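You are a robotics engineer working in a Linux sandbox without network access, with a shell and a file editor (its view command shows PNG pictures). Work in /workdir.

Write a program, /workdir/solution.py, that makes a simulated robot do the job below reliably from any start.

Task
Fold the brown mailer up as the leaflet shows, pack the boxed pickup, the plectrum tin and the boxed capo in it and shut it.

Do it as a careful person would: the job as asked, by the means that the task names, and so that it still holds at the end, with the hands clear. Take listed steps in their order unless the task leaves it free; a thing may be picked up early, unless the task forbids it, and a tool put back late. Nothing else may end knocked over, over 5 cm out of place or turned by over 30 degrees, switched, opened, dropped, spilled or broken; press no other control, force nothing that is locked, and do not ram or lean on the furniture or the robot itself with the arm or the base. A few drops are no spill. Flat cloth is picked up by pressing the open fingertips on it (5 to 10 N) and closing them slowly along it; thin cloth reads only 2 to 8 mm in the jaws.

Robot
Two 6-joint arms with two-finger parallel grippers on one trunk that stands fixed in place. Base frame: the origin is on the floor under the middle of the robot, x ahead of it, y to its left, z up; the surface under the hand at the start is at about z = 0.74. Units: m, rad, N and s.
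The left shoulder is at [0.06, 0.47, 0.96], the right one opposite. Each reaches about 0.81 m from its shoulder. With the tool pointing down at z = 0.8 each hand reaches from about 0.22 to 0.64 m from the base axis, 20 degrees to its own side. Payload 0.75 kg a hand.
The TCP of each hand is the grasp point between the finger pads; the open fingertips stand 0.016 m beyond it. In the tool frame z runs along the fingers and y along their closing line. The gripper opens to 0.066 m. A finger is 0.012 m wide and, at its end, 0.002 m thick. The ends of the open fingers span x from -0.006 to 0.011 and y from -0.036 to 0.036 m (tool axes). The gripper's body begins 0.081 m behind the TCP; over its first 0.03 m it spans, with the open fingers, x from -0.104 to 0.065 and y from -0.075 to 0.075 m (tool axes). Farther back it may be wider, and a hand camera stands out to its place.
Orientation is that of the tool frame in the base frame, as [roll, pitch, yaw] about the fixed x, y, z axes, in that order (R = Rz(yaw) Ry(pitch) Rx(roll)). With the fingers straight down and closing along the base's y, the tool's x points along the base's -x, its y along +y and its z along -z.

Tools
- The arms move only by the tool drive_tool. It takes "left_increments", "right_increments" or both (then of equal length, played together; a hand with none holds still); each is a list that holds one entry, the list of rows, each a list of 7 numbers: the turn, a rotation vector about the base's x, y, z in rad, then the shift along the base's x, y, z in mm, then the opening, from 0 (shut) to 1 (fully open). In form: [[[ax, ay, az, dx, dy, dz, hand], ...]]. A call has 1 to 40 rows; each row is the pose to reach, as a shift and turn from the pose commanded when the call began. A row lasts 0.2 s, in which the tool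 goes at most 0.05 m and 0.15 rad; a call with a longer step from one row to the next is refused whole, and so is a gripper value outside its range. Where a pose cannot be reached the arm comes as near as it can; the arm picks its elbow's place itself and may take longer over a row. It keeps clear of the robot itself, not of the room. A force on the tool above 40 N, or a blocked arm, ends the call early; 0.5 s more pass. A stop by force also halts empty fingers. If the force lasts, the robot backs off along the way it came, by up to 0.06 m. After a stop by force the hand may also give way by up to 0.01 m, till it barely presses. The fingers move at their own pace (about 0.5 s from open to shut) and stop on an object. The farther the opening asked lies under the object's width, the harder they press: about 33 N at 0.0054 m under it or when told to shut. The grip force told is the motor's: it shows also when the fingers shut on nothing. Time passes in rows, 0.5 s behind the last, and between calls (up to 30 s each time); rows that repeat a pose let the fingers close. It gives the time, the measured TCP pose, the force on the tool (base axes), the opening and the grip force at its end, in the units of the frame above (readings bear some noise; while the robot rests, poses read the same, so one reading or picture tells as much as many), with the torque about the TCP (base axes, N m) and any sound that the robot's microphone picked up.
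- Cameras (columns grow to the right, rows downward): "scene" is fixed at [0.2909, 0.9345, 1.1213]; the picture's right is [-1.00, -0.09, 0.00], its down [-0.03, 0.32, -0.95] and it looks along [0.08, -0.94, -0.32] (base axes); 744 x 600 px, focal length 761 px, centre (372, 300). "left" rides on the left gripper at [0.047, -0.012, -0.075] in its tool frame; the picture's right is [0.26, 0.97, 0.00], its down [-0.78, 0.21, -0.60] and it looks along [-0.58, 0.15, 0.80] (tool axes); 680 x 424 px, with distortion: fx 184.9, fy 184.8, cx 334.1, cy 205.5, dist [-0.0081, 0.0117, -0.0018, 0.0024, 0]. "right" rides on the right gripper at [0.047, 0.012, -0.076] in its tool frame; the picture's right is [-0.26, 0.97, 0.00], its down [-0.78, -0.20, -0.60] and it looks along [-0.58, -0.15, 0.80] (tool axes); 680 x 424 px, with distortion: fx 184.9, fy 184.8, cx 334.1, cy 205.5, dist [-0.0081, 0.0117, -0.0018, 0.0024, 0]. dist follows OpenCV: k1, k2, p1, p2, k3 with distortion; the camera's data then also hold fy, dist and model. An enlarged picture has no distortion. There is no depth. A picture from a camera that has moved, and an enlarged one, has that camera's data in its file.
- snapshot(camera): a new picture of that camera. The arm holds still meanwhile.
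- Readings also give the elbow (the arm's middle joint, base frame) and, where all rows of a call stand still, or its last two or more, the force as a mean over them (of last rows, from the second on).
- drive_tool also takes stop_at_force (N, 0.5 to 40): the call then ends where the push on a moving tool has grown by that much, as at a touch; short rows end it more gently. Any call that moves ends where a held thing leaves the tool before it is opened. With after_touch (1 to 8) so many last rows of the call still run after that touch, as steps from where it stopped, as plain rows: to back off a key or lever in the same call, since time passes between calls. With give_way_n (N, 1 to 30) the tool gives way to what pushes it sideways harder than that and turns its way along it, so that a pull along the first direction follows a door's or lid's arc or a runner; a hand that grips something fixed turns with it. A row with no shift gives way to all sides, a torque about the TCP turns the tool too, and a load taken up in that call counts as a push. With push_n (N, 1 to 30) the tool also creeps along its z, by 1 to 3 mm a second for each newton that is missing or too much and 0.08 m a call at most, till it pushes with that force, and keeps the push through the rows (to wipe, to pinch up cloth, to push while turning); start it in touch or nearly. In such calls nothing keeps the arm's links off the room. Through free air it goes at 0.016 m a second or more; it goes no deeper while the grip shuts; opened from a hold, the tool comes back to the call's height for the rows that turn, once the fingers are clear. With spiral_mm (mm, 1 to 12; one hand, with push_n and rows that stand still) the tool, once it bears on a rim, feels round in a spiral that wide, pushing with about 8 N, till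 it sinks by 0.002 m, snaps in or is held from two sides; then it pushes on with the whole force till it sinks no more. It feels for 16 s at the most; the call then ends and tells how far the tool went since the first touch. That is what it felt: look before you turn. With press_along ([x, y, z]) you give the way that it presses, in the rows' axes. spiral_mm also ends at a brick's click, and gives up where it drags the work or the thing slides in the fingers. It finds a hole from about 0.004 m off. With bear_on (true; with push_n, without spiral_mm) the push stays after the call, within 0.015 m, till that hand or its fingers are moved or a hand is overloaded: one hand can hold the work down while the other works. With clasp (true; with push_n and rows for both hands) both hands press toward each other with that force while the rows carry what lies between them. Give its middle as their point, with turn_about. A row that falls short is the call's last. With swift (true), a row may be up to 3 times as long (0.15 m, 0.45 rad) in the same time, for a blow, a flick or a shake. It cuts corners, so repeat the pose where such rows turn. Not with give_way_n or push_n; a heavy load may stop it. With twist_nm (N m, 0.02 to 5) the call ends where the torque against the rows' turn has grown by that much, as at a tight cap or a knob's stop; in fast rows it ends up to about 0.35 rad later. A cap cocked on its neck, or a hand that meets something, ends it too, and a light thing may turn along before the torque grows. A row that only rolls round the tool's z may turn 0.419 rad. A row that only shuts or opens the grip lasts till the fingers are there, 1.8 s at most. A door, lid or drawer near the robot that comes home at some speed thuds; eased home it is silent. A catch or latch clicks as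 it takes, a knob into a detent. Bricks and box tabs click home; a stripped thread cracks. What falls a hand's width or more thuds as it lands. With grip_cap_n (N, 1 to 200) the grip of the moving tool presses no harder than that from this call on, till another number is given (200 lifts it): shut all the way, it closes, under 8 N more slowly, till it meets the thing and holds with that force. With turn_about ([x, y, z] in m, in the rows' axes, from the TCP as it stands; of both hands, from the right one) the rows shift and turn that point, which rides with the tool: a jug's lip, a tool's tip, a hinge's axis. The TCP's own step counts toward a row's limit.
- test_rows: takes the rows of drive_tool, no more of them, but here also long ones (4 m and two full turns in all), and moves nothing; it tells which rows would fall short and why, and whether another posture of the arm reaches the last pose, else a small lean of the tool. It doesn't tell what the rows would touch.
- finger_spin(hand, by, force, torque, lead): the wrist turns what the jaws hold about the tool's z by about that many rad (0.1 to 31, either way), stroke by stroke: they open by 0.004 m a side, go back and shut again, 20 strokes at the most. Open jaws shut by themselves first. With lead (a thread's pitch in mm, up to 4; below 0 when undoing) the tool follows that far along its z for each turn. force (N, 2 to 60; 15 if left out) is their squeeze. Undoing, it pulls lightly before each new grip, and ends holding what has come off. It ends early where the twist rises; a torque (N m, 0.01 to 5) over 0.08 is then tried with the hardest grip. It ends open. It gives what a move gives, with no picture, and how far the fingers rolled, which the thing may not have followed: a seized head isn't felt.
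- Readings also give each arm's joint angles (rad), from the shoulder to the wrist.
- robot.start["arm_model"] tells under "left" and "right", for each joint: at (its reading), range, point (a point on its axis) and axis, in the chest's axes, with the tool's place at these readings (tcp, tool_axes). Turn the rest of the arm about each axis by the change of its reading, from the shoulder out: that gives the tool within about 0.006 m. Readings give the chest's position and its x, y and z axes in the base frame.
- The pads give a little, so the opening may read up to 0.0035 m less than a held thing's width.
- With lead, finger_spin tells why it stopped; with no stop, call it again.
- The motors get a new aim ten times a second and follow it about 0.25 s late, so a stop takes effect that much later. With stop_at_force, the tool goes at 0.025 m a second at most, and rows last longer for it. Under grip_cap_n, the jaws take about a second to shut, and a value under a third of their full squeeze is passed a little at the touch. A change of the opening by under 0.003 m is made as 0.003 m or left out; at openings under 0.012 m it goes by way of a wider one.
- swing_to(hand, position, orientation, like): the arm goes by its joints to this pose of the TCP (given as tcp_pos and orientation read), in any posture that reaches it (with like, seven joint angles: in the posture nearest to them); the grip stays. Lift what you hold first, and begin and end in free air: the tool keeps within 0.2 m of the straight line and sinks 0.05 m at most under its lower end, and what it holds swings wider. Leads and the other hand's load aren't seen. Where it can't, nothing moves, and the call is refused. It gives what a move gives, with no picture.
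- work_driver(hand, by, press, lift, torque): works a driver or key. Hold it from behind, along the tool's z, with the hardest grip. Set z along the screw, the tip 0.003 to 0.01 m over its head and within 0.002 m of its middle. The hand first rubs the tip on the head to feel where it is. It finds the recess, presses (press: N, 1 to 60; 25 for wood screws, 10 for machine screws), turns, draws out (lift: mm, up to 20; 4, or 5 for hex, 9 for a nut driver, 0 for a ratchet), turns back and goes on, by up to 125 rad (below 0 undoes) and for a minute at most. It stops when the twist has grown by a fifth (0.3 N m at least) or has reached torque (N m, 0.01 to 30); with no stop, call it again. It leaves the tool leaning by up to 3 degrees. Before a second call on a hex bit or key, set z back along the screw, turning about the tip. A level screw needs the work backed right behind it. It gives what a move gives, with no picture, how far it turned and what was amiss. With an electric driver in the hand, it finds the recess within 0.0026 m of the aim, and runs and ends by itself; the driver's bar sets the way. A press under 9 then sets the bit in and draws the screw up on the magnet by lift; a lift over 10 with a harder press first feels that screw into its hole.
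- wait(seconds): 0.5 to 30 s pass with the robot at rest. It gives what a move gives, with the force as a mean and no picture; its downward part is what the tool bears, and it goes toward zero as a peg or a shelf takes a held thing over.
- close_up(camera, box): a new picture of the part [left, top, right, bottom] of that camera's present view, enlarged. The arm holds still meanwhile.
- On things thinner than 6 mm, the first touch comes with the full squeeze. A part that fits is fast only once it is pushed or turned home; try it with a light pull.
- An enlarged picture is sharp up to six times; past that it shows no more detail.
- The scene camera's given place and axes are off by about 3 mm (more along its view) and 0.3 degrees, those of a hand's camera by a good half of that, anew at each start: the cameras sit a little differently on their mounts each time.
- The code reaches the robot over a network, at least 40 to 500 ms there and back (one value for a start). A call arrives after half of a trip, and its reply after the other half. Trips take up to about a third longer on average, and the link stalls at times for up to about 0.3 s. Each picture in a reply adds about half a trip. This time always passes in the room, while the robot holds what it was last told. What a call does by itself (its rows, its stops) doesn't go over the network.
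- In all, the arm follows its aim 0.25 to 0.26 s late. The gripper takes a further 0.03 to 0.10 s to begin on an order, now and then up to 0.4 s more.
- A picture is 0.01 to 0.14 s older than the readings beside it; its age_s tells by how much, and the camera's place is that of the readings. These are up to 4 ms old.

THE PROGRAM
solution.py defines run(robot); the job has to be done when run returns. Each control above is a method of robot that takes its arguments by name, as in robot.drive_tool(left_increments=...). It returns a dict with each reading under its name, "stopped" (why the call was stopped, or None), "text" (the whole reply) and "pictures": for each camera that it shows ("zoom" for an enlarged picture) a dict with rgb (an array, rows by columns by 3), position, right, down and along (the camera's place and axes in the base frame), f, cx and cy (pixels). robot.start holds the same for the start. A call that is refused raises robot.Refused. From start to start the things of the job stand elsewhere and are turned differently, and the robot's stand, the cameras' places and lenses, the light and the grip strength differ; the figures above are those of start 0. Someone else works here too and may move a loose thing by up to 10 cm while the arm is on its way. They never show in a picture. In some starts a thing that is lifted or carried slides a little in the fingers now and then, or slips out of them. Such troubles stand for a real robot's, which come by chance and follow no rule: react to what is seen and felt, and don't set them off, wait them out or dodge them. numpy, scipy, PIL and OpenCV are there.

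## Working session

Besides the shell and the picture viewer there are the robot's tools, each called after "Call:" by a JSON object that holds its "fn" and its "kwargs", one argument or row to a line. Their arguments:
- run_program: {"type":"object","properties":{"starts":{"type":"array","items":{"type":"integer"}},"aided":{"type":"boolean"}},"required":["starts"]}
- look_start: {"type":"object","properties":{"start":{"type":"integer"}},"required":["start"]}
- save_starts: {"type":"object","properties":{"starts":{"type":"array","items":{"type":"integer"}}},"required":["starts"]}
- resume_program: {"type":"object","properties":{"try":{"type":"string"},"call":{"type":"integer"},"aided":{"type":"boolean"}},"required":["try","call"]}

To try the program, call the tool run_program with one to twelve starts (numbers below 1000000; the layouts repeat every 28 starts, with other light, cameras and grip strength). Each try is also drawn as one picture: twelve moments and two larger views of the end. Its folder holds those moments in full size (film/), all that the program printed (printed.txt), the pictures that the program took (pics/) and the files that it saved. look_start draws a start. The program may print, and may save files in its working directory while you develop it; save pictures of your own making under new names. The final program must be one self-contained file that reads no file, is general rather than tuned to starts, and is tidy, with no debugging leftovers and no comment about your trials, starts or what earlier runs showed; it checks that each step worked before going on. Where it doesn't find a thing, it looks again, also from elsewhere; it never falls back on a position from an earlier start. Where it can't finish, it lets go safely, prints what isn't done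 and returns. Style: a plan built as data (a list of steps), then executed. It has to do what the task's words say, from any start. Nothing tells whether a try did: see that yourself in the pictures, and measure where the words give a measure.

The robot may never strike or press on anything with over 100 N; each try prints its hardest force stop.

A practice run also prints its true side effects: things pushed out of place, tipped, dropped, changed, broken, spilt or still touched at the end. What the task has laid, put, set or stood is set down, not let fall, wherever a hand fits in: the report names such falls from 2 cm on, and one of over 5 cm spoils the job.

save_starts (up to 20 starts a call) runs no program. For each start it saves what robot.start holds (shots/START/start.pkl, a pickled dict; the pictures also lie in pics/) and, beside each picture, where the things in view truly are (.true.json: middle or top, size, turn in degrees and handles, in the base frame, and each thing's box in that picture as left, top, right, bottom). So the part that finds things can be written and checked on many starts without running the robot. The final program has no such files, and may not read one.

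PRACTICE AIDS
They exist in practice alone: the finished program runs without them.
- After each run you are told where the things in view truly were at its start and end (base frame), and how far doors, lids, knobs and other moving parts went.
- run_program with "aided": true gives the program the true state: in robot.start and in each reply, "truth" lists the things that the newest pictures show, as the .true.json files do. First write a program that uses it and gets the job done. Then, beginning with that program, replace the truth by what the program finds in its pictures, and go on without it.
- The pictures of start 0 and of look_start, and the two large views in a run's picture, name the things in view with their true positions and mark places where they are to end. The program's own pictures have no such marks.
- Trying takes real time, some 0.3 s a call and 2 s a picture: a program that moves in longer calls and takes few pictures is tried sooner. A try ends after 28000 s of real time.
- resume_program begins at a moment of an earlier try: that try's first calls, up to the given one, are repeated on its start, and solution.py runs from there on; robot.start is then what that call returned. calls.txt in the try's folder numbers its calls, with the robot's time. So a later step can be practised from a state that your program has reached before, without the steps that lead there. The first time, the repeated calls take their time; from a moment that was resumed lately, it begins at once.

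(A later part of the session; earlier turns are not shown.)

```bash
cd /workdir; cat src/c_vision.py src/d_room.py
```

```text
# ------------------------------------------------------------------ seeing the mailer

# What the open fingers hide in the left hand's picture; the right one's is its mirror image.
FINGER_OUTLINES = (
    [(-20, 105), (80, 130), (281, 131), (277, 170), (172, 350), (136, 371), (95, 430), (-20, 430)],
    [(396, 163), (546, 232), (700, 252), (700, 430), (458, 430), (419, 366), (381, 190)])


def chart_blank():
    """A map of the flat blank in millimetres, and samples along all its edges and creases."""
    chart, samples = np.full((480, 520), -1, np.int16), []
    for index, panel in enumerate(PANELS.values()):
        cv2.fillPoly(chart, [np.int32((panel.outline + CHART_ORIGIN)[:, ::-1].round())], index)
        for a, b in zip(panel.outline, np.roll(panel.outline, -1, axis=0)):
            count, along = int(np.linalg.norm(b - a) / 4), unit(b - a)
            samples += [(index, *(a + (b - a) * (k + 0.5) / count), 0, along[1], -along[0], 0)
                        for k in range(count)]
    samples = np.array(samples)
    return chart, samples[:, 0].astype(int), samples[:, 1:4], samples[:, 4:]


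CHART_ORIGIN = vec(150, 260)
CHART, EDGE_PANELS, EDGE_POINTS, EDGE_OUTWARD = chart_blank()


def panel_at(u, v):
    return NAMES[CHART[tuple(np.int32(CHART_ORIGIN + (u, v)))]]


def dots(a, b):
    return np.sum(a * b, axis=-1)


def units(v):
    return v / (np.linalg.norm(v, axis=-1, keepdims=True) + 1e-9)


def carry(frames, panels, points):
    return np.einsum("nij,nj->ni", frames[0][panels], points) + frames[1][panels]


def cast(frames, eye, rays):
    """For each ray, the first panel that it meets (or -1), and after how many of its lengths."""
    origins = np.einsum("pji,pj->pi", frames[0], eye - frames[1])[:, None]
    rays = rays @ frames[0]
    reach = -origins[..., 2] / np.where(np.abs(rays[..., 2]) < 1e-9, 1e-9, rays[..., 2])
    cells = origins[..., :2] + reach[..., None] * rays[..., :2] + CHART_ORIGIN + 0.5
    cells = np.clip(cells, 0, np.array(CHART.shape) - 1).astype(int)
    hit = (CHART[cells[..., 0], cells[..., 1]] == np.arange(len(NAMES))[:, None]) & (reach > 0)
    reach = np.where(hit, reach, np.inf)
    return np.where(hit.any(axis=0), reach.argmin(axis=0), -1), reach.min(axis=0)


class View:
    """A picture from a hand's camera."""

    def __init__(self, picture, arm, hidden=()):
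        self.arm, self.joints = arm, arm.joints
        pos, rot = arm.chain(arm.joints)[:2]
        axes = np.stack([picture[key] for key in ("right", "down", "along")], axis=1)
        self.mount = ((np.array(picture["position"]) * 1000 - pos) @ rot, rot.T @ axes)
        self.focus = vec(picture["f"], picture["fy"])
        self.centre = vec(picture["cx"], picture["cy"]) - 0.5
        self.lens = picture["dist"]
        self.rgb = cv2.GaussianBlur(picture["rgb"].astype(np.float32), (0, 0), 0.8)
        self.light = self.rgb.sum(axis=2) + 10
        self.tint = (self.rgb[..., 0] - self.rgb[..., 2]) / self.light
        free = np.pad(np.ones((self.light.shape[0] - 4, self.light.shape[1] - 4), np.float32), 2)
        for outline in map(np.array, FINGER_OUTLINES):
            if arm.name == "right":
                outline[:, 0] = 668 - outline[:, 0]
            cv2.fillPoly(free, [np.int32(outline)], 0)
        self.free, self.usable = free, free * (self.light > 85)
        self.hide(hidden)

    def imagined(self, q, hidden=()):
        """The same camera with the arm in another posture."""
        view = copy.copy(self)
        view.joints, view.usable = q, self.free.copy()
        view.hide(hidden)
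        return view

    def hide(self, spheres):
        """Leave out what some balls (rows of x, y, z, radius) cover of the picture."""
        eye, axes = self.pose()
        turns = np.arange(0, 360, 30)[:, None]
        for *centre, radius in spheres:
            sight = centre - eye
            if sight @ axes[:, 2] > radius:
                across = unit(np.cross(sight, axes[:, 0]))
                rim = across * cosd(turns) + np.cross(unit(sight), across) * sind(turns)
                cv2.fillPoly(self.usable, [np.int32(self.project(centre + rim * (radius + 4)))], 0)

    def pose(self):
        pos, rot = self.arm.chain(self.joints + self.arm.offset)[:2]
        return pos + rot @ (self.mount[0] + self.arm.camera_shift), rot @ self.mount[1]

    def project(self, points):
        eye, axes = self.pose()
        local = (points - eye) @ axes
        flat = np.clip(local[..., :2] / np.maximum(local[..., 2:], 1e-3), -3, 3)
        x, y, r2 = flat[..., 0], flat[..., 1], dots(flat, flat)
        k1, k2, p1, p2, k3 = self.lens
        gain = 1 + r2 * (k1 + r2 * (k2 + r2 * k3)) + 2 * (p1 * y + p2 * x)
        return (flat * gain[..., None] + r2[..., None] * vec(p2, p1)) * self.focus + self.centre

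    def sample(self, image, pixels):
        """Values of one of this view's images at an array (rows, columns, 2) of pixels."""
        return cv2.remap(image, pixels.astype(np.float32), None, cv2.INTER_LINEAR)

    def edges(self, mailer):
        """Edges of the mailer that this view should show, and which of them are its outline."""
        frames, eye = mailer.frames(), self.pose()[0]
        sight = carry(frames, EDGE_PANELS, EDGE_POINTS) - eye
        seen = self.sample(self.usable, self.project(eye + sight)[None])[0] > 0.99
        seen[0] |= not seen.any()
        panels, points, sight = EDGE_PANELS[seen], EDGE_POINTS[seen], sight[seen]
        normal = frames[0][panels, :, 2]
        outward = np.einsum("nij,nj->ni", frames[0][panels], EDGE_OUTWARD[seen])
        along = np.cross(normal, outward)
        across = units(np.cross(along, sight))
        across *= np.sign(dots(across, outward))[:, None]
        facing = -np.sign(dots(sight, normal))
        points[:, 2] = facing * CARD / 2 * (facing * dots(normal, across) > 0)
        distance = np.linalg.norm(sight, axis=1)
        (own, reach), (near, _), (far, far_reach) = (
            cast(frames, eye, sight + across * (distance * pixels / self.focus[0])[:, None])
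            for pixels in (-1.5, 2.5, 6))
        shown = (own == panels) | ((own < 0) & (np.abs(dots(units(sight), normal)) < 0.3))
        outline = (near < 0) & (far < 0)
        contrast = (far >= 0) & (near >= 0) & (
            (np.abs(dots(frames[0][far, :, 2], normal)) < 0.85) | ((far_reach - 1) * distance > 25))
        keep = shown & (outline | contrast)
        pixels = self.project(eye + sight[keep])
        tangent = units(self.project(eye + (sight + along)[keep]) - pixels)
        normals = tangent[:, ::-1] * vec(1, -1)
        normals *= np.sign(dots(self.project(eye + (sight + across)[keep]) - pixels, normals))[:, None]
        return panels[keep], points[keep], normals, outline[keep]

    def tells(self, mailer, steps):
        """How much this view would tell about some of the mailer's values, in units of steps."""
        panels, points, normals, outline = self.edges(mailer)
        pixels = self.project(carry(mailer.frames(), panels, points))
        slopes = np.array([dots(self.project(carry(
            mailer.but({key: mailer[key] + step}).frames(), panels, points)) - pixels, normals)
            for key, step in steps.items()])
        return slopes * np.where(outline, 1.0, 0.3) @ slopes.T / 8

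    def matches(self, mailer, radius):
        """For each such edge, the strongest one in the picture within radius pixels of it."""
        panels, points, normals, outline = self.edges(mailer)
        if not len(panels):
            return Matches(panels, points, normals, normals, np.zeros(0), np.zeros(0), outline)
        pixels = self.project(carry(mailer.frames(), panels, points))
        steps = np.arange(-radius - 1.5, radius + 1.6, 0.5)
        lines = pixels[:, None] + normals[:, None] * steps[:, None]
        tint, light, usable = (self.sample(image, lines)
                               for image in (self.tint, self.light, self.usable))
        strength = np.where(outline[:, None], (tint[:, :-6] - tint[:, 6:]) / 0.05,
                            np.abs(np.log((light[:, :-6] + 1) / (light[:, 6:] + 1))) / 0.1)
        strength *= (usable[:, :-6] > 0.99) & (usable[:, 6:] > 0.99) & (tint[:, :-6] > 0.12)
        best = (np.sqrt(np.maximum(strength, 0)) * (1 - 0.3 * (steps[3:-3] / radius) ** 2)).argmax(1)
        miss = steps[3:-3][best]
        found = (strength[np.arange(len(best)), best] > 1) & (np.abs(miss) < radius)
        return Matches(panels, points, normals, pixels + normals * miss[:, None], miss,
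                       found * np.where(outline, 1.0, 0.6), outline)


OFFSET_SPREAD = [0.02, 0.015, 0.02, 0.05, 0.03, 0.03]
Matches = namedtuple("Matches", "panels points normals targets miss weights outline")


def fit(views, mailer, spreads, radii=(14, 10, 7, 5, 3, 3), arms=()):
    """Move the named values of the mailer, and the arms' calibration, till its edges fit."""
    def apply(x):
        for arm, offset in zip(arms, x[len(spreads):].reshape(-1, 6)):
            arm.offset = offset
        return mailer.but(dict(zip(spreads, x)))

    def misses(x):
        frames = apply(x).frames()
        return np.concatenate([dots(view.project(carry(frames, m.panels, m.points)) - m.targets,
                                    m.normals) for view, m in zip(views, matches)])

    expected = np.concatenate([[mailer[key] for key in spreads], np.zeros(6 * len(arms))])
    scale = np.concatenate([list(spreads.values())] + [OFFSET_SPREAD] * len(arms))
    x = np.concatenate([expected[:len(spreads)]] + [arm.offset for arm in arms])
    for radius in radii:
        matches = [view.matches(apply(x), radius) for view in views]
        trust = np.concatenate([m.weights for m in matches])
        miss = misses(x)
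        slopes = np.stack([(misses(x + step) - miss) * 1e3 for step in np.diag(scale) / 1e3], axis=1)
        width, step = max(radius / 5, 0.7), np.zeros(len(x))
        for _ in range(8):
            weights = trust / (width ** 2 + (miss + slopes @ step) ** 2) / 8
            step = -np.linalg.solve(slopes.T * weights @ slopes + np.eye(len(x)),
                                    slopes.T @ (weights * miss) + (x - expected) / scale)
        x = x + step * scale
    return apply(x)


def agreement(views, mailer, names=NAMES, within=2.0):
    """How many outline samples of some panels lie on an edge, and how many are in view."""
    good = total = 0
    for view in views:
        m = view.matches(mailer, 4)
        chosen = m.outline & np.isin(m.panels, [NAMES.index(name) for name in names])
        good += np.sum(chosen & (m.weights > 0) & (np.abs(m.miss) <= within))
        total += np.sum(chosen)
    return good, total


TABLE_GRID = np.stack(np.meshgrid(np.arange(-100, 900, 4.0), np.arange(-400, 760, 4.0), [TABLE],
                                  indexing="ij"), axis=-1)[:, :, 0]


def find_blank(views):
    """The place of the flat blank on the table, roughly, and the share of it that was seen."""
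    on_table = (TABLE_GRID[..., 0] > 185) & (TABLE_GRID[..., 0] < 700)
    evidence = np.zeros(on_table.shape, np.float32)
    for view in views:
        pixels = view.project(TABLE_GRID)
        tint = view.sample(view.tint, pixels)
        usable = on_table & (view.sample(view.usable, pixels) > 0.99)
        plain = tint[usable & (tint > 0) & (tint < 0.32)]
        if len(plain) > 200:
            split = cv2.threshold(np.uint8(plain * 750), 0, 1, cv2.THRESH_OTSU)[0] / 750
            evidence += usable * np.clip((tint - np.clip(split, 0.1, 0.21)) / 0.04, -1, 1)
    evidence, best = np.clip(evidence, -1, 1), (0.0, None)
    cells = np.stack(np.mgrid[-85:86, -85:86], axis=-1) * 4.0
    for yaw in range(-180, 180, 4):
        local = cells @ rot_z(np.radians(yaw))[:2, :2] + CHART_ORIGIN
        shape = cv2.remap(np.float32(CHART >= 0), np.float32(local[..., ::-1]), None,
                          cv2.INTER_NEAREST)
        pattern = 2 * shape - cv2.dilate(shape, np.ones((15, 15), np.uint8))
        scores = cv2.filter2D(evidence, -1, pattern, borderType=cv2.BORDER_CONSTANT) / shape.sum()
        cell = np.unravel_index(scores.argmax(), scores.shape)
        if scores[cell] > best[0]:
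            best = (scores[cell], flat_mailer(*TABLE_GRID[cell][:2], float(yaw)))
    return best


def camera_shift(views):
    """How far a camera sits from its nominal place on the hand, told by the fingertips in view."""
    view = views[-1]
    light = np.percentile([other.light for other in views], 75, axis=0).astype(np.float32)
    pos, rot = view.arm.chain(view.joints + view.arm.offset)[:2]
    corners = np.array([(12.2, 37.5, 2), (8.8, 33, 16), (-1.2, 33, 16), (-4, 33, 2)])
    points, ahead, inside = [], [], []
    for mirror in (vec(1, 1, 1), vec(1, -1, 1)):
        for a, b in zip(corners * mirror, corners[1:] * mirror):
            for t in np.linspace(0.2, 0.8, 8):
                points.append(a + t * (b - a))
                ahead.append(points[-1] + unit(b - a))
                inside.append(vec(4, 35, 2) * mirror)

    def project(local, shift):
        return view.project(pos + (local + shift) @ rot.T)

    shift = np.zeros(3)
    for radius in (12, 8, 4, 3, 3):
        pixels = project(np.array(points), shift)
        normals = units(project(np.array(ahead), shift) - pixels)[:, ::-1] * vec(1, -1)
        normals *= np.sign(dots(pixels - project(np.array(inside), shift), normals))[:, None]
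        steps = np.linspace(-radius, radius, 61)
        profile = view.sample(light, pixels[:, None] + normals[:, None] * steps[:, None])
        dark, bright = profile.min(axis=1, keepdims=True), profile.max(axis=1, keepdims=True)
        level = np.clip((profile - dark) / (bright - dark + 1) * 2 - 0.5, 0, 1)
        miss = radius * (1 - 2 * level.mean(axis=1))
        weights = (bright[:, 0] > 1.6 * dark[:, 0]) * 1.0
        slopes = np.stack([dots(project(np.array(points), shift + step) - pixels, normals)
                           for step in np.eye(3)], axis=1)
        shift = shift + np.linalg.solve(slopes.T * weights @ slopes + np.eye(3) * 0.3,
                                        slopes.T @ (weights * miss))
    return view.arm.camera_shift - shift
# ------------------------------------------------------------------ keeping clear

PARKED = vec(0, -0.3, 1.3, 0, 1.9, 0)
REARED = {1: vec(0, -0.1, 1.9, 0, 0.8, 0), -1: vec(0, 0.1, 1.7, 0, -0.7, 0)}
Block = namedtuple("Block", "rot centre half")
FURNITURE = [Block(np.eye(3), vec(400, 0, TABLE - 100), vec(900, 1200, 100)),
             Block(np.eye(3), vec(-20, 0, 633), vec(200, 1200, 200)),
             Block(rot_y(0.35), vec(780, 150, 830), vec(90, 380, 190))]

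# Balls (x, y, z, radius; tool axes) that enclose the gripper's body and one finger when shut.
BODY_BALLS = np.array([(0, y, -90, 25) for y in (-60, -20, 20, 60)]
                      + [(48, 0, -84, 24), (-45, 0, -110, 24), (-89, 0, -117, 36),
                         (-8, 0, -130, 36), (-4, 0, -185, 42)], float)
FINGER_BALLS = np.array([(3, 1, 11, 5), (2, 4, 0, 8), (-4, 8, -14, 9), (7, 8, -14, 8),
                         (-10, 12, -32, 11), (8, 12, -32, 11), (-14, 16, -52, 14),
                         (13, 16, -52, 14), (-1, 16, -70, 17)], float)
PANEL_LOW = np.array([(*panel.outline.min(axis=0), -CARD / 2) for panel in PANELS.values()])
PANEL_HIGH = np.array([(*panel.outline.max(axis=0), CARD / 2) for panel in PANELS.values()])


def balls(arm, q, gap):
    """Rows (x, y, z, radius) of balls around the fingers (first), the hand and the arm."""
    pos, rot, _, points = arm.chain(q + arm.offset)
    finger = FINGER_BALLS + vec(0, gap / 2, 0, 0)
    hand = np.concatenate([finger, finger * vec(1, -1, 1, 1), BODY_BALLS])
    t = np.linspace(0, 1, 6)[:, None]
    links = [points[3] + t * (points[2] - points[3]), points[2] + t * (points[1] - points[2])]
    return np.column_stack([np.concatenate([pos + hand[:, :3] @ rot.T] + links),
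                            np.concatenate([hand[:, 3], np.full(12, 42.0)])])


def stack(blocks):
    return Block(*map(np.array, zip(*blocks)))


def from_blocks(spheres, blocks):
    """For each ball, its distance from the nearest of some stacked blocks."""
    local = np.abs((spheres[None, :, :3] - blocks.centre[:, None]) @ blocks.rot)
    return (np.linalg.norm(np.maximum(local - blocks.half[:, None], 0), axis=2).min(axis=0)
            - spheres[:, 3])


def from_balls(spheres, others):
    return (cdist(spheres[:, :3], others[:, :3]) - others[:, 3]).min(axis=1) - spheres[:, 3] - 10


def panel_blocks(mailer):
    rots, shifts = mailer.frames()
    centres = carry((rots, shifts), np.arange(len(NAMES)), (PANEL_LOW + PANEL_HIGH) / 2)
    return list(map(Block, rots, centres, (PANEL_HIGH - PANEL_LOW) / 2))


class Room:
    """What one arm has to keep clear of: blocks, and the other arm where it stands."""

    def __init__(self, arm, other, blocks):
        self.arm, self.blocks = arm, stack(blocks)
        self.other = balls(other, other.goal, other.way.gap)

    def clearance(self, q, gap):
        spheres = balls(self.arm, q, gap)
        return min(from_blocks(spheres, self.blocks).min(), from_balls(spheres, self.other).min())

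    def passable(self, a, b, gap, margin):
        """Whether the straight way from one posture to another keeps a margin all along."""
        length, t = np.abs(b - a) @ vec(650, 650, 520, 240, 240, 110) + 1, 0.0
        ends = [min(self.clearance(q, gap) - 2, margin) for q in (a, b)]
        while t < 1:
            needed = min(margin, ends[0] + t * length / 8, ends[1] + (1 - t) * length / 8)
            spare = self.clearance(a + t * (b - a), gap) - needed
            if spare < 0:
                return False
            t += max(spare, 12) / length
        return True

    def nearby(self, q, target, random):
        """A posture at random near another: with the hand drawn up and in, or towards a target."""
        if random.random() < 0.5:
            pos, rot = self.arm.tip(q)
            away = unit(self.arm.shoulder - pos) + UP * 0.7 - rot[:, 2] * 0.5
            step = random.normal(away, 0.7) * random.uniform(15, 90)
            return self.arm.solve(Way(pos + step, rot), np.sign(q[4]))
        step = random.normal(vec(0, -0.5, 0, 0, 0, 0), 1) * random.uniform(0.05, 0.35)
        return np.clip(q + (target - q) * random.random() * 0.7 + step, *self.arm.limits)

    def route(self, start, goal, gap, margin=22):
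        """Postures that lead from one posture to another."""
        if self.passable(start, goal, gap, margin):
            return [goal]
        random, trees = np.random.default_rng(0), ([[start]], [[goal]])
        for attempt in range(1500):
            grown, facing = trees[attempt % 2], trees[1 - attempt % 2]
            branch = grown[random.integers(len(grown)) if random.random() < 0.5 else 0]
            q = self.nearby(branch[-1], facing[0][0], random)
            if (q is None or q[4] * np.sign(goal[4]) < 0.25 or abs(q[0]) > 1.45
                    or self.clearance(q, gap) < min(margin, self.clearance(branch[-1], gap)) + 5
                    or not self.passable(branch[-1], q, gap, margin)):
                continue
            grown.append(branch + [q])
            for other in sorted(facing, key=lambda path: np.abs(path[-1] - q).sum())[:2]:
                if self.passable(q, other[-1], gap, margin):
                    path = grown[-1] + other[::-1]
                    return self.tightened(path[::-1] if attempt % 2 else path, gap, margin)[1:]
        raise Failed(f"no free way for the {self.arm.name} arm")

    def tightened(self, path, gap, margin):
        """A path with its needless corners left out and the others drawn in."""
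        for _ in range(3):
            for i in range(len(path) - 2, 0, -1):
                before, corner, after = path[i - 1:i + 2]
                if self.passable(before, after, gap, margin):
                    del path[i]
                    continue
                for share in (0.6, 0.3):
                    q = corner + share * ((before + after) / 2 - corner)
                    if (self.clearance(q, gap) > margin + 5 and self.passable(before, q, gap, margin)
                            and self.passable(q, after, gap, margin)):
                        path[i] = q
                        break
        return path
```

```bash
cd /workdir; cat src/f_job.py src/g_stroke.py
```

```text
# ------------------------------------------------------------------ moving and looking

PLACE = {"x": 30.0, "y": 30.0, "yaw": 10.0}


class Job:
    """The robot, and what it knows of the things on the table."""

    def __init__(self, robot):
        self.robot, self.rig = robot, Rig(robot)
        self.arms = self.rig.arms
        self.cameras = {name: View(robot.start["pictures"][name], arm)
                        for name, arm in self.arms.items()}
        self.random = np.random.default_rng(1)
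        self.mailer, self.doubtful = None, ()
        self.things = {}
        self.holding = dict.fromkeys(SIDES)
        self.calibrated, self.board_home = False, None
        self.locked, self.packed = set(), set()

    def standing(self, name):
        arm = self.arms[name]
        return balls(arm, arm.goal, arm.way.gap)

    def parked(self, name):
        return balls(self.arms[name], PARKED, JAWS)

    def room(self, name):
        blocks = FURNITURE + list(self.things.values())
        for error in (0, -16, 16)[:3 if self.doubtful else 1] if self.mailer else ():
            blocks += panel_blocks(self.mailer.but(
                {crease: self.mailer[crease] + error for crease in self.doubtful}))
        return Room(self.arms[name], self.arms[OTHER[name]], blocks)

    def travel(self, name, q, gap=JAWS, rest=2):
        arm = self.arms[name]
        if arm.goal[4] * q[4] < 0:
            self.travel(name, REARED[np.sign(arm.goal[4])], arm.way.gap, rest=0)
            self.rig.swing(name, REARED[np.sign(q[4])])
        route = self.room(name).route(arm.goal, q, max(gap, arm.way.gap))
        arm.bias = np.zeros(6)
        self.rig.play({name: arm.jointwise(route, gap)}, rest)
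        if np.abs(arm.goal - arm.joints).max() > 0.1:
            self.rig.swing(name, q)

    def park(self, name):
        if np.abs(self.arms[name].goal - PARKED).max() > 0.01:
            self.travel(name, PARKED, rest=0)

    def snap(self, name):
        other = self.arms[OTHER[name]]
        return View(self.robot.snapshot(camera=name)["pictures"][name], self.arms[name],
                    balls(other, other.joints, other.gap))

    def view_from(self, name, q):
        self.travel(name, q, rest=3)
        return self.snap(name)

    def viewpoints(self, name, target, distances, scatter, count):
        """Free postures in which a hand's camera faces a target."""
        arm, room, found = self.arms[name], self.room(name), []
        for _ in range(count * 25):
            azimuth, closing = self.random.uniform(0, 360, 2)
            rot = attitude(azimuth, self.random.uniform(0, 50), closing)
            eye = (target + self.random.normal(0, scatter, 3) * vec(1, 1, 0)
                   - rot[:, 2] * self.random.uniform(*distances))
            q = arm.solve(Way(eye + rot @ (TIP - self.cameras[name].mount[0]), rot))
            if (q is not None and q[4] > 0.4 and abs(q[3]) < 1.7 and abs(q[5]) < 2.2
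                    and q[2] > 0.5 and room.clearance(q, JAWS) > 40):
                found.append(q)
                if len(found) == count:
                    break
        return found

    def overview(self, name, x, y):
        side = SIDES[name]
        return self.view_from(name, self.arms[name].solve(
            Way(vec(x, y, 990), attitude(90 * side, 20, 90))))

    def glances(self, creases, count):
        """Postures of the free hands that together tell most about the mailer and some creases."""
        m, options = self.mailer, []
        target = np.mean([m.point(0, 0, 30)] + [m.on(name, *PANELS[name].outline.mean(axis=0))
                                                for name in creases], axis=0)
        wanted = {"x": 1.0, "y": 1.0, "yaw": 0.5, **dict.fromkeys(creases, 1.0)}
        for name in SIDES:
            hidden = self.standing(OTHER[name]) if self.holding[OTHER[name]] else ()
            for q in [] if self.holding[name] else self.viewpoints(name, target, (190, 320), 30, 24):
                options.append((name, q, self.cameras[name].imagined(q, hidden).tells(m, wanted)))
        chosen, known = [], np.eye(len(wanted)) / 200
        while options and len(chosen) < count:
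            name, q, told = options.pop(int(np.argmin(
                [np.trace(np.linalg.inv(known + told)) for _, _, told in options])))
            options = [option for option in options
                       if option[0] != name or np.abs(option[1] - q).max() > 0.5]
            chosen.append((name, q))
            known = known + told
        return chosen

    def look_round(self, glances):
        """Views from some postures, by one hand after the other; both end parked."""
        views = []
        for name in sorted(SIDES, key=lambda name: -np.abs(self.arms[name].goal - PARKED).max()):
            if not self.holding[name]:
                views += [self.view_from(name, q) for hand, q in glances if hand == name]
                self.park(name)
        return views

    def inspect(self, *creases):
        """Look at the mailer, to learn its place and the angles of some creases."""
        self.doubtful = creases
        self.mailer = self.interpret(self.look_round(self.glances(creases, 2)), creases)
        self.doubtful = ()

    def confirm(self, name):
        pass


def survey(job):
    """Find the flat blank, and learn from views of it where both hands truly are."""
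    for name in SIDES:
        job.rig.swing(name, PARKED)
    views = [job.overview("left", 300, 200)]
    score, job.mailer = find_blank(views)
    if score < 0.45:
        raise Failed("the mailer is not in view")
    arms = list(job.arms.values())
    job.mailer = fit(views, job.mailer, PLACE, (24, 18, 14, 10, 7, 5), arms)
    for name, side in SIDES.items():
        options = [q for q in job.viewpoints(name, job.mailer.point(40, 40 * side - 20, 0),
                                             (180, 280), 50, 90)
                   if job.cameras[name].imagined(q).edges(job.mailer)[3].sum() > 170]
        taken = [max(options, key=lambda q: job.arms[name].tip(q)[0][2])]
        while len(taken) < 8:
            taken.append(max(options, key=lambda q: min(
                np.linalg.norm((q - other) * vec(2, 2, 2, 1.3, 1.3, 0.6)) for other in taken)))
        while taken:
            q = taken.pop(0)
            views.append(job.view_from(name, q))
            job.arms[name].camera_shift = camera_shift([v for v in views if v.arm.name == name])
            job.mailer = fit(views, job.mailer, PLACE, (24, 16, 10, 6, 4, 3), arms)
            taken.sort(key=lambda other: np.abs(other - q).max())
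        job.park(name)
    for arm in arms:
        arm.way = Way(*arm.tip(arm.goal), JAWS)
    good, total = agreement(views, job.mailer)
    if good < 0.75 * total:
        raise Failed("the views of the blank do not agree")
    job.calibrated = True
# ------------------------------------------------------------------ strokes

# One moment of a stroke: the hand's way point, the mailer as it should then be, and whether
# the stroke pauses there for something else to happen.
Moment = namedtuple("Moment", "way mailer pause", defaults=(False,))
Choice = namedtuple("Choice", "score name stroke start swept")
HALF_ROLL = np.diag([-1.0, -1.0, 1.0])
STIFF = 335  # nearer than this to its shoulder, an arm is too stiff to press gently


def at(mailer, place, rot, gap=0.0, finger=0, force=(0, 0, 0)):
    """A moment with the fingertips, or that of one finger, at a place; all in the mailer's axes."""
    rot = mailer.rot @ rot
    pos = mailer.point(*place) - rot[:, 1] * finger * gap / 2
    return Moment(Way(pos, rot, gap, mailer.rot @ vec(*force)), mailer)


def grip(mailer, panel, u, v, heading, gap=0.0, force=(0, 0, 0), back=0.0):
    """A moment with the jaws about a panel; the hand lies towards a heading on the flat blank."""
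    axes = mailer.axes(panel)
    z = -axes @ vec(cosd(heading), sind(heading), 0)
    rot = np.stack([np.cross(axes[:, 2], z), axes[:, 2], z], axis=1)
    return Moment(Way(mailer.on(panel, u, v) - z * back, rot, gap, mailer.rot @ vec(*force)), mailer)


def slowly(moments, speed=25.0):
    return [moment._replace(way=moment.way._replace(speed=speed)) for moment in moments]


def stay(moment, seconds=0.8):
    return moment._replace(way=moment.way._replace(stay=seconds))


def pause(moment):
    return moment._replace(pause=True)


def rate(arm, stroke, bent, others, around, spared):
    """A stroke with the room (mm) that an arm has all along it, or None if there is none."""
    postures = []
    for moment in stroke:
        q = arm.solve(moment.way, bent)
        if q is None or (postures and np.abs(q - postures[-1]).max() > 1.3):
            return None
        postures.append(q)
    postures, swept = np.array(postures), []
    worst = 120 * min((postures - arm.limits[0]).min(), (arm.limits[1] - postures).min(),
                      (postures[:, 2].min() - arm.crook - 0.13) * 0.6,
                      (np.abs(postures[:, 4]).min() - 0.2) * 0.6)
    for q, moment in zip(postures, stroke):
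        spheres = balls(arm, q, moment.way.gap)
        panels = panel_blocks(moment.mailer)
        below = stack(FURNITURE[:1] + panels)
        worst = min(worst, from_blocks(spheres, around).min() + 5, from_balls(spheres, others).min(),
                    from_blocks(spheres[2 * len(FINGER_BALLS):], below).min() + 5,
                    *(from_blocks(spheres, stack([panels[NAMES.index(name)]])).min() - 6
                      for name in spared))
        if worst < 0:
            return None
        swept.append(spheres)
    return Choice(worst, arm.name, stroke, postures[0], np.array(swept))


def choices(job, name, strokes, others=None, handled=(), spared=(), enough=14):
    """The strokes that an arm has room for, best first; earlier ones are preferred.

    It may come near the things that it handles; even its fingers keep off the spared panels.
    """
    others = job.standing(OTHER[name]) if others is None else others
    around = stack(FURNITURE[1:] + [job.things[key] for key in job.things if key not in handled])
    found = []
    for rank, stroke in enumerate(strokes):
        rolled = [moment._replace(way=moment.way._replace(rot=moment.way.rot @ HALF_ROLL))
                  for moment in stroke]
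        for option, bent in itertools.product((stroke, rolled), (1, -1)):
            choice = rate(job.arms[name], option, bent, others, around, spared)
            if choice:
                twist = abs(choice.start[5]) / 3 + max(abs(choice.start[3]) - 2, 0) + 3 * (1 - bent)
                found.append(choice._replace(score=min(choice.score, 15) - 0.3 * rank - twist))
        if found and max(choice.score for choice in found) > enough - 0.3 * rank:
            break
    return sorted(found, key=lambda choice: -choice.score)


def best_choice(job, name, strokes, **wishes):
    for choice in choices(job, name, strokes, **wishes):
        return choice
    raise Failed(f"no room for the {name} hand")


def pairs(job, strokes, spared=()):
    """Strokes for both hands that leave them room when they pass each moment together, best first."""
    found = []
    for pair in itertools.product(*(
            choices(job, name, strokes[name], job.parked(OTHER[name]), (), spared, 99)[:12]
            for name in SIDES)):
        apart = min(from_balls(*spheres).min() for spheres in zip(pair[0].swept, pair[1].swept))
        if apart > 0:
            found.append((min(apart, 15) + sum(choice.score for choice in pair), pair))
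    return [pair for _, pair in sorted(found, key=lambda entry: -entry[0])]


def best_pair(job, strokes):
    for pair in pairs(job, strokes):
        return pair
    raise Failed("no room for both hands")


def best_hold(job, name, options, tasks, spared):
    """The way of holding the mailer that leaves the other hand most room for its coming strokes."""
    works = [choices(job, OTHER[name], strokes, job.parked(name), enough=99) for strokes in tasks]
    best = Choice(-99, *[None] * 4)
    for rank, option in enumerate(options if all(works) else []):
        for hold in choices(job, name, [option], spared=spared):
            score = min([max(min(work.score + 6,
                                 from_balls(hold.swept[-1], np.concatenate(work.swept)).min())
                             for work in task) for task in works], default=15)
            score = min(score, hold.score + 6, 15) - 0.03 * rank if score > 0 else -99
            best = max(best, hold._replace(score=score), key=lambda choice: choice.score)
        if best.score > 13:
            break
    if best.stroke is None:
        raise Failed(f"no room for the {name} hand to hold the mailer")
    return best


class Stroke:
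    """A chosen stroke under way; making one takes the hand to its first moment."""

    def __init__(self, job, choice):
        self.job, self.name, self.moments = job, choice.name, choice.stroke[1:]
        job.travel(choice.name, choice.start, choice.stroke[0].way.gap)
        job.rig.trim(choice.name)
        job.confirm(choice.name)

    def phase(self):
        """Take the moments up to the next pause."""
        end = next((i + 1 for i, moment in enumerate(self.moments) if moment.pause), None)
        phase, self.moments = self.moments[:end], self.moments[end:] if end else []
        return phase

    def go(self):
        carry_on(self.job, self.name, self.phase())
        return self


def carry_on(job, name, moments):
    """Follow moments of a stroke; if the other hand holds the mailer, it braces against them."""
    other = job.arms[OTHER[name]]
    stations = {name: job.arms[name].cartesian([moment.way for moment in moments])}
    if other.way.force[2] < 0 and job.holding[other.name]:
        yielding = rot_z(other.goal[0])[:, 1]
        stations[other.name] = [
            (other.goal, other.way._replace(
                force=UP * other.way.force[2] - 0.75 * yielding * (yielding @ way.force)))
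            for _, way in stations[name]]
    job.rig.play(stations)
    job.mailer = moments[-1].mailer


def perform(job, name, strokes, **wishes):
    """Make the best of some strokes, up to its first pause."""
    return Stroke(job, best_choice(job, name, strokes, **wishes)).go()


def in_step(job, pair):
    """The hands make their strokes, passing each moment together; at a pause they catch up."""
    strokes = [Stroke(job, choice) for choice in pair]
    while strokes[0].moments:
        stations = {stroke.name: [] for stroke in strokes}
        for moments in zip(*[stroke.phase() for stroke in strokes]):
            legs = [(job.arms[name], [moment.way], part[-1] if part else None)
                    for (name, part), moment in zip(stations.items(), moments)]
            count = max(len(arm.cartesian(ways, start)) for arm, ways, start in legs)
            for arm, ways, start in legs:
                stations[arm.name] += arm.cartesian(ways, start, count)
        job.rig.play(stations)
        job.mailer = moments[0].mailer
        if moments[0].pause:
            catch_up(job, *SIDES)


def catch_up(job, *names):
    """Aim beyond the goal by as much as the soft arms have fallen short of it along the table."""
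    arms = [job.arms[name] for name in names]
    goals = [arm.way.pos for arm in arms]
    for _ in range(3):
        lags = [(goal - arm.tip()[0]) * vec(1, 1, 0) for arm, goal in zip(arms, goals)]
        if np.linalg.norm(lags, axis=1).max() > 4:
            job.rig.play({arm.name: arm.cartesian([arm.way._replace(pos=arm.way.pos + lag)], least=5)
                          for arm, lag in zip(arms, lags)}, rest=2)


def let_go(job, name):
    """Ease off, open jaws that are pinching, and draw the hand back along its fingers."""
    if job.holding[name]:
        arm = job.arms[name]
        way = arm.way._replace(force=np.zeros(3))
        opened = way if job.holding[name] == "table" else way._replace(gap=max(way.gap, 36.0))
        job.holding[name] = None
        for back in (-way.rot[:, 2] * 45, UP * 45, UP * 0):
            with suppress(Failed):
                job.rig.follow(name, way, opened, opened._replace(pos=way.pos + back), rest=0)
                break
    job.park(name)
```

```bash
cd /workdir; cat src/h_fold.py src/i_pack.py
```

```text
# ------------------------------------------------------------------ strokes that hold and move

def anchors(m, name, places, press, later):
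    """Ways to press the mailer down at one of some places, while it takes some later shapes."""
    for (u, v), lean, turn, across in itertools.product(
            places, (30, 42, 15, 52), (0, -25, 25, -50, 50), (1, 0)):
        azimuth = bearing(shoulder_of(name) - m.point(u, v, 0)) - m["yaw"] + turn
        rot = attitude(azimuth, lean, azimuth + 90 * across)
        level = CARD + 5 * sind(lean) * across
        moments = [at(m, (u, v, level + height), rot, 24.0 * across, force=-UP * force)
                   for height, force in ((25, 0), (0, 0), (0, press))]
        yield moments[:2] + [pause(moments[2])] + [Moment(moments[2].way, shape) for shape in later]


def blank_drag(name, shapes, u, v, lean):
    """Press on the flat blank, and draw it through some places."""
    points = [shape.point(u, v, CARD + 5 * sind(lean) - 1) for shape in shapes]
    azimuth = bearing(shoulder_of(name) - np.mean(points, axis=0))
    rot = attitude(azimuth, lean, azimuth + 90)
    pull = unit(points[-1] - points[0] + UP * 1e-6) * 1.8 - UP * 6
    return ([Moment(Way(points[0] + UP * rise, rot, 0.0, -UP * press), shapes[0])
             for rise, press in ((35, 0), (0, 0), (0, 6))]
            + [Moment(Way(point, rot, 0.0, pull), shape) for point, shape in zip(points, shapes)]
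            + [Moment(Way(points[-1], rot, 0.0, pull, stay=0.8), shapes[-1], True)]
            + [Moment(Way(points[-1] + UP * rise, rot), shapes[-1]) for rise in (0, 35)])


def board_push(m, board, onward, distance, lean):
    """Open fingertips push on the middle of an edge of the board."""
    rot = attitude(bearing(onward), lean, bearing(onward) + 90)
    edge = vec(*board.centre[:2], TABLE + 3.5) - onward * (np.abs(onward @ board.rot) @ board.half)
    return [Moment(Way(edge + onward * (along - 6) + UP * rise, rot, JAWS, onward * push), m)
            for along, rise, push in ((-14, 50, 0), (-14, 0, 0), (0, 0, 0), (distance / 8, 0, 1.2),
                                      (distance, 0, 1.2), (distance - 14, 0, 0),
                                      (distance - 14, 50, 0))]


def wall_top(m, side, v, slant, place):
    """Pinch the front wall from its top edge, set it upright at a place and press it down."""
    def moment(share, gap=0.0, back=0.0, press=0.0):
        shape = m.moved(place, share).but({"front": m["front"] + share * (90 - m["front"])})
        return grip(shape, "front", -100, v * SIDES[side], SIDES[side] * (180 - slant), gap,
                    -UP * press, back)

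    return [moment(0, 40, 62), moment(0, 40), pause(moment(0)), moment(0.5), moment(1),
            moment(1, press=8)]


def wall_side(m, side, u, tilt, place):
    """Pinch a finished side wall from above, draw the mailer to a place and press it down."""
    def moment(share, height=42.0, gap=0.0, press=0.0):
        return at(m.moved(place, share), (u, 94.8 * SIDES[side], height),
                  about_v(-tilt) @ attitude(0, 0, 90), gap, force=-UP * press)

    return [moment(0, 88, 34), moment(0, 42, 34), moment(0), moment(0.5), pause(moment(1)),
            moment(1, press=8)]


def back_stop(m, side, lean, azimuth):
    """Shut fingers stand on the table behind the back wall, so that the mailer cannot slide."""
    s = SIDES[side]
    return slowly([at(m, (69 + away, 68 * s, height), attitude(azimuth * s, lean, azimuth * s),
                      force=-UP * press) for away, height, press
                   in ((20, 30, 0), (12, 9, 0), (0, 7, 0), (0, 0, 0), (0, 0, 10))], 30)


# ------------------------------------------------------------------ strokes that fold the box

RELAXING = 30.0  # seconds for which a crease is held, so that it springs back less


def ear_lift(m, wall, side, lean, push):
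    """A fingertip pushes on the edge of an ear that lies flat, and takes it up by friction."""
    s, ear = SIDES[side], f"{side} {wall} ear"
    u = 82 if wall == "back" else -82

    def moment(angle, outside, rise, share, press=0.0):
        turn = about_w(90 * s)
        rot = turn @ about_v(6 - 0.3 * angle) @ attitude(90, lean * s, 0)
        radial, onward = vec(cosd(angle), 0, sind(angle)), vec(-sind(angle), 0, cosd(angle))
        place = 56.4 * radial + vec(outside, 0, rise + 5 * sind(abs(lean)))
        force = onward * min(angle / 11, 1.3) * (share > 0) - radial * push * share - UP * press
        return at(m.but({ear: angle}), vec(u, 94.8 * s, 0) + turn @ place, rot, 56.0, 1, turn @ force)

    return ([moment(0, 5, 25, 0), moment(0, 5, 6, 0), moment(0, 5, 0, 0, 3),
             stay(moment(0, -1, 0, 1, 3)), stay(moment(0, -1, 0, 1))]
            + slowly([moment(angle, -1 - angle / 15, 0, 1) for angle in (5, 12, 24, 36, 48)])
            + [stay(moment(48, -4.2, 0, 1), 0.6), moment(34, -3, 0, 0.6), moment(22, -2, 0, 0),
               moment(22, 9, 0, 0), moment(22, 9, 20, 0)])


def ear_raise(m, wall, side, slant, peak, bend):
    """Pinch an ear that stands a little off the table, and raise its wall by it."""
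    s, ear, out = SIDES[side], f"{side} {wall} ear", 1 if wall == "back" else -1
    heading = np.degrees(np.arctan2(s * cosd(slant), out * sind(slant)))

    def moment(angle):
        lifting = np.interp(angle, (0, 15, 30, 50), (0, 4, 2.5, 2.5))
        shape = m.but({wall: angle, ear: np.interp(angle, (0, peak), (45, bend))})
        return grip(shape, ear, 106 * out, 120 * s, heading,
                    force=lifting * vec(-out * sind(angle), 0, cosd(angle)))

    held = moment(m[wall]).way
    lower = vec(*held.pos[:2], max(TABLE + 6 + 5 * abs(held.rot[2, 0]),
                                   m.on(ear, 106 * out, 120 * s)[2] - 14))
    return ([Moment(Way(lower + held.rot[:, 1] * 17 + m.rot[:, 1] * s * away + UP * rise,
                        held.rot, 34.0), m) for away, rise in ((42, 25), (42, 2), (8, 0))]
            + [moment(angle) for angle in np.linspace(m[wall], peak, 5)])


def wing_over(m, side, slant, place):
    """Pinch a wing, draw the blank to a place by it, and fold the back wall far over."""
    s, peak = SIDES[side], 150

    def moment(shape, angle, lid=0.0, gap=0.0, back=0.0, press=0.0):
        return grip(shape.but({"back": angle, "lid": lid}), side + " wing", 210, 118 * s,
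                    s * (90 - slant), gap, -UP * press, back)

    end, start, lid = m.moved(place), m["back"], m["lid"]
    beyond, there = (end.moved(end.point(u, 0, 0)[:2]) for u in (-7, -30))
    over = [moment(beyond.moved(there.point(0, 0, 0)[:2], share), angle, bent, press=press)
            for share, angle, bent, press in ((0.4, 80, 7, 0), (0.8, 98, 8, 0), (1, 116, 6, 2),
                                              (1, 134, 3, 3), (1, peak, 0, 4))]
    return ([moment(m, start, lid, 45, 55), moment(m, start, lid, 45), pause(moment(m, start, lid)),
             moment(m, 62), moment(beyond, 62), *over[:-1], pause(over[-1]),
             pause(moment(there, peak, 0, JAWS)), pause(moment(there, peak, 0, press=2))]
            + [moment(there, angle) for angle in (134, 112, 91)]
            + [moment(end, 91), moment(end, 91, 0, 45), moment(end, 85, 0, 45, 55)])


def wall_press(m, lean, azimuth, closing):
    """Shut fingers press the back wall further over, where it lies nearly flat already."""
    def moment(angle, rise=0.0, press=0.0):
        shape = m.but({"back": angle, "lid": 0.0})
        return at(shape, shape.local(shape.on("back", 131, 15, -3.5)) + UP * rise,
                  attitude(azimuth, lean, closing), force=-UP * press)

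    start = m["back"]
    return [moment(start, 45), pause(moment(start, 0, 2)),
            *slowly([stay(moment(161, 0, 3.5), RELAXING), pause(moment(start, 0, 2))], 30),
            moment(start, 45)]


def ear_in(m, wall, side, azimuths, lean, height, standoff):
    """Shut fingers push an ear round the end of its standing wall, and beyond its place."""
    s, ear, out, peak = SIDES[side], f"{side} {wall} ear", 1 if wall == "back" else -1, 135

    def moment(angle, spare=0.0, reach=44.0, rise=0.0, load=0.0):
        shape = m.but({ear: angle})
        azimuth = s * np.interp(angle, (0, peak), azimuths) + m["yaw"]
        pos = shape.on(ear, out * (61.5 + height), s * (94.8 + reach), -standoff - spare)
        return Moment(Way(pos + UP * rise, attitude(azimuth, lean, azimuth + 90), 0.0,
                          shape.axes(ear)[:, 2] * load), shape)

    start, rest = min(m[ear], 40) - 6, 0.6 * peak
    return ([moment(start, 8, 85, 25), moment(start, 8, 80), moment(start, 5)]
            + [moment(angle, load=1.3) for angle in np.linspace(start + 15, peak, 7)]
            + [stay(moment(peak, load=1.3), RELAXING)]
            + [moment(angle, load=0.5) for angle in np.linspace(peak, rest, 4)[1:]]
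            + [moment(rest, 14), moment(rest, 40, rise=35)])


def flap_roll(m, side, u, tilt, spin):
    """Raise a side flap, roll it over the ears and squeeze it flat.

    One finger takes a flat flap from under its tip; the other takes one that is half rolled.
    """
    s = SIDES[side]
    outer, top, inner = (f"{side} {name}" for name in ("outer", "top", "inner"))

    def moment(angles, reach, lean, gap=0.0, load=0.0, rise=0.0):
        shape = m.but(dict(zip((outer, top, inner), angles)))
        if angles[0] > 60:
            shape = shape.but({f"{side} {wall} ear": 90 for wall in ("front", "back")})
        tip = shape.on(inner, u, s * (176.3 + reach), -2.5) + UP * rise
        rot = (about_v(-tilt) @ attitude(90 * s, lean, 90)
               @ about_w(np.interp(angles[0], (30, 90), (spin, 0))))
        return at(shape, m.local(tip), rot, gap, -s, shape.axes(inner)[:, 2] @ m.rot * load)

    def astride(height, pull):
        return at(moment((90, 90, 90), 0, 0).mailer, (u, 94.7 * s, height),
                  about_v(-tilt) @ attitude(0, 0, 90), force=UP * pull)

    def outside(angle, spare=0.0, back=0.0, load=0.0):
        shape = m.but({outer: angle})
        rot = about_v(-tilt) @ attitude(90 * s, 105 - angle, 90)
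        tip = m.local(shape.on(outer, u, s * 148, -2.5 - spare)) - rot[:, 2] * back
        return at(shape, tip, rot, JAWS, s, shape.axes(outer)[:, 2] @ m.rot * load)

    if half_rolled(m, side):
        start = np.clip(m[outer], 48, 85)
        raising = ([outside(start, 8, 50), outside(start, 8)]
                   + [outside(angle, load=1.5) for angle in np.linspace(start, 88, 4)])
    else:
        raising = [moment((0, 0, 0), 91, 44, rise=45), pause(moment((0, 0, 0), 91, 44, rise=19)),
                   pause(moment((0, 0, 0), 50, 44, rise=19)), moment((16, 3, 3), 48, 44, load=0.8),
                   *(moment((angle, 6, 6), 48, lean, load=1)
                     for angle, lean in ((30, 44), (45, 40), (60, 36), (75, 31), (90, 26))),
                   moment((91, 25, 13), 46, 12, 30, 2.5), moment((91, 50, 13), 44, 4, 66, 2.8),
                   moment((91, 77, 13), 43, 0, 66, 3)]
    return raising + [stay(moment((91, 90, 30), 42, 0, 66, 2.5))] + slowly(
        [moment((91, 90, 52), 41, 0, 44, 2), moment((91, 90, 68), 39, 0, 30, 1), astride(41, 4),
         stay(astride(42, 6), 0.4)])


def half_rolled(m, side):
    return m[side + " top"] + m[side + " inner"] > 55
# ------------------------------------------------------------------ strokes that pack and shut

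GRASP = about_v(-16) @ attitude(0, 0, -90)
GRIP_HEIGHT = 5.5


def packing(m, block, v, turn, via):
    """Take a thing across its width, carry it low and set it down in the mailer.

    The hand turns by an angle at a place on its way, and near a side wall it leans inwards.
    """
    def held(share):
        return m.rot @ about_w((share - 1) * turn) @ about_u(share * 12 * np.sign(v))

    width, rot, back = 2 * block.half[1], held(1) @ GRASP, held(1) @ UP
    grasp = block.centre + held(0) @ vec(-4, 0, GRIP_HEIGHT - block.half[2])
    down = m.point(-1, v, CARD + block.half[1] * abs(held(1)[2, 1])) + back * GRIP_HEIGHT
    above = down + back * 84
    lifted, midway, beside = grasp + UP * 28, m.point(*via, 42), m.point(-20, -150, 42)
    if m.local(grasp)[1] > -140:
        lifted[2] = midway[2] = beside[2] = above[2]
    return ([Moment(Way(grasp + UP * 55, held(0) @ GRASP, width + 20), m),
             Moment(Way(grasp, held(0) @ GRASP, width + 20), m, True),
             Moment(Way(grasp, held(0) @ GRASP, speed=100, stay=1.2), m, True)]
            + [Moment(Way(pos, held(share) @ GRASP, speed=70), m) for pos, share in zip(
                [lifted, *[midway] * 8, *np.linspace(midway, beside, 4)[1:]],
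                [0, *np.linspace(0, 0.85, 8), 0.9, 0.95, 1])]
            + [Moment(Way(vec(*beside[:2], above[2]), rot, speed=70), m),
               Moment(Way(above, rot, speed=70), m, True), Moment(Way(down + back * 8, rot), m),
               Moment(Way(down, rot, 0.0, -UP * 2, 20, 0.4), m),
               Moment(Way(down, rot, width + 7, speed=100), m),
               Moment(Way(down + back * 30, rot, width + 7), m),
               Moment(Way(above + back * 10 - m.rot[:, 0] * 10, rot, width + 7), m)])


def tuck_fold(m, side, slant):
    """Pinch the tuck flap from its side, and turn it in while the lid stays where it is."""
    s, start, peak, rest = SIDES[side], m["tuck"], 118, 56

    def moment(angle, gap=0.0, back=0.0):
        return grip(m.but({"tuck": angle}), "tuck", 283, 56 * s, s * (90 - slant), gap, back=back)

    return ([moment(start, 40, 50), moment(start, 40)]
            + [moment(angle) for angle in np.linspace(start, peak, 5)]
            + [moment((peak + rest) / 2), moment(rest), moment(rest, 26), moment(rest, 26, 50)])


def wings_fold(m, side, slant):
    """For either hand: pinch a wing and turn it in, in turn with the other hand.

    The lid leans back meanwhile, so that the wings pass over the side walls.
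    """
    def moment(right, left, lid, gap=0.0, back=0.0):
        shape = m.but({"right wing": right, "left wing": left, "lid": lid})
        return grip(shape, side + " wing", 200, 119 * SIDES[side], SIDES[side] * slant, gap,
                    back=back)

    right, left, lid = m["right wing"], m["left wing"], m["lid"]
    return ([moment(right, left, lid, 40, 55), moment(right, left, lid, 40), moment(right, left, lid)]
            + [moment(angle, left, -6) for angle in (*np.linspace(right, 100, 5)[1:], 75, 50)]
            + [moment(50, angle, -6) for angle in (*np.linspace(left, 100, 5)[1:], 75)]
            + [moment(50, 50, 0), moment(50, 50, 0, 26), moment(50, 50, 0, 26, 55)])


def wings_squeeze(m, side, slant):
    """For either hand: roll a wing on, squeeze it flat against the lid and bend the lid by it."""
    s, wing = SIDES[side], side + " wing"

    def moment(angle, gap, load=0.0, lid=m["lid"], back=0.0):
        shape = m.but({"right wing": angle, "left wing": angle, "lid": lid})
        rot = grip(shape, "lid", 0, 0, s * (90 - slant)).way.rot
        tip = shape.on(wing, 200, 125 * s, -3 if gap else 1.5) - rot[:, 2] * back
        return Moment(Way(tip - rot[:, 1] * gap / 2, rot, gap, shape.axes(wing)[:, 2] * load), shape)

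    start = min(m["right wing"], m["left wing"], 60) - 8
    return ([moment(start, 60, back=40), moment(start, 60), moment(72, 66, 1.2), moment(97, 66, 2.7),
             moment(120, 50, 3), moment(140, 36, 2), moment(156, 24, 1)]
            + slowly([moment(174, 0, lid=lid) for lid in np.linspace(m["lid"], 68, 4)]
                     + [moment(152, 26, lid=54), moment(122, 44, lid=40)], 70)
            + [moment(90, 52, lid=32), moment(90, 52, lid=32, back=45)])


def lid_shut(m, v, lean):
    """Open jaws take the edge between lid and tuck flap, lead the flap in and press the lid home."""
    def moment(lid, tuck, on_lid=0.0, on_tuck=0.0, free=0.0, rise=0.0):
        shape = m.but({"lid": lid, "tuck": tuck})
        rear = shape.on("lid", 217, v, -2.5)
        span = (1 - free) * (rear - shape.on("tuck", 290, v, -2.5)) + free * JAWS * m.rot[:, 0]
        y, x, gap = unit(span), m.rot[:, 1], min(np.linalg.norm(span), JAWS)
        rot = np.stack([x, y, np.cross(x, y)], axis=1) @ about_v(lean)
        force = shape.axes("lid")[:, 2] * on_lid + shape.axes("tuck")[:, 2] * on_tuck
        return Moment(Way(rear - y * gap / 2 + UP * rise, rot, gap, force, 25), shape)

    lid, tuck = np.clip(m["lid"], 40, 50), m["tuck"]
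    return [moment(lid, tuck, rise=45), moment(lid, tuck), moment(50, tuck + 8, 0.5, 0.4),
            moment(51, 80, 0.4, 1.6), moment(52, 100, 0.6, 2.8),
            stay(moment(52, 120, 1.0, 4.0)), moment(60, 120, 1.4, 4.0), moment(67, 116, 1.8, 3.6),
            moment(69, 108, 3, free=0.5), moment(72, 108, 3, free=1), moment(80, 100, 4, free=1),
            moment(90, 90, 5, free=1), stay(moment(91, 90, 10, free=1), 3),
            moment(90, 90, free=1), moment(90, 90, free=1, rise=45)]
```

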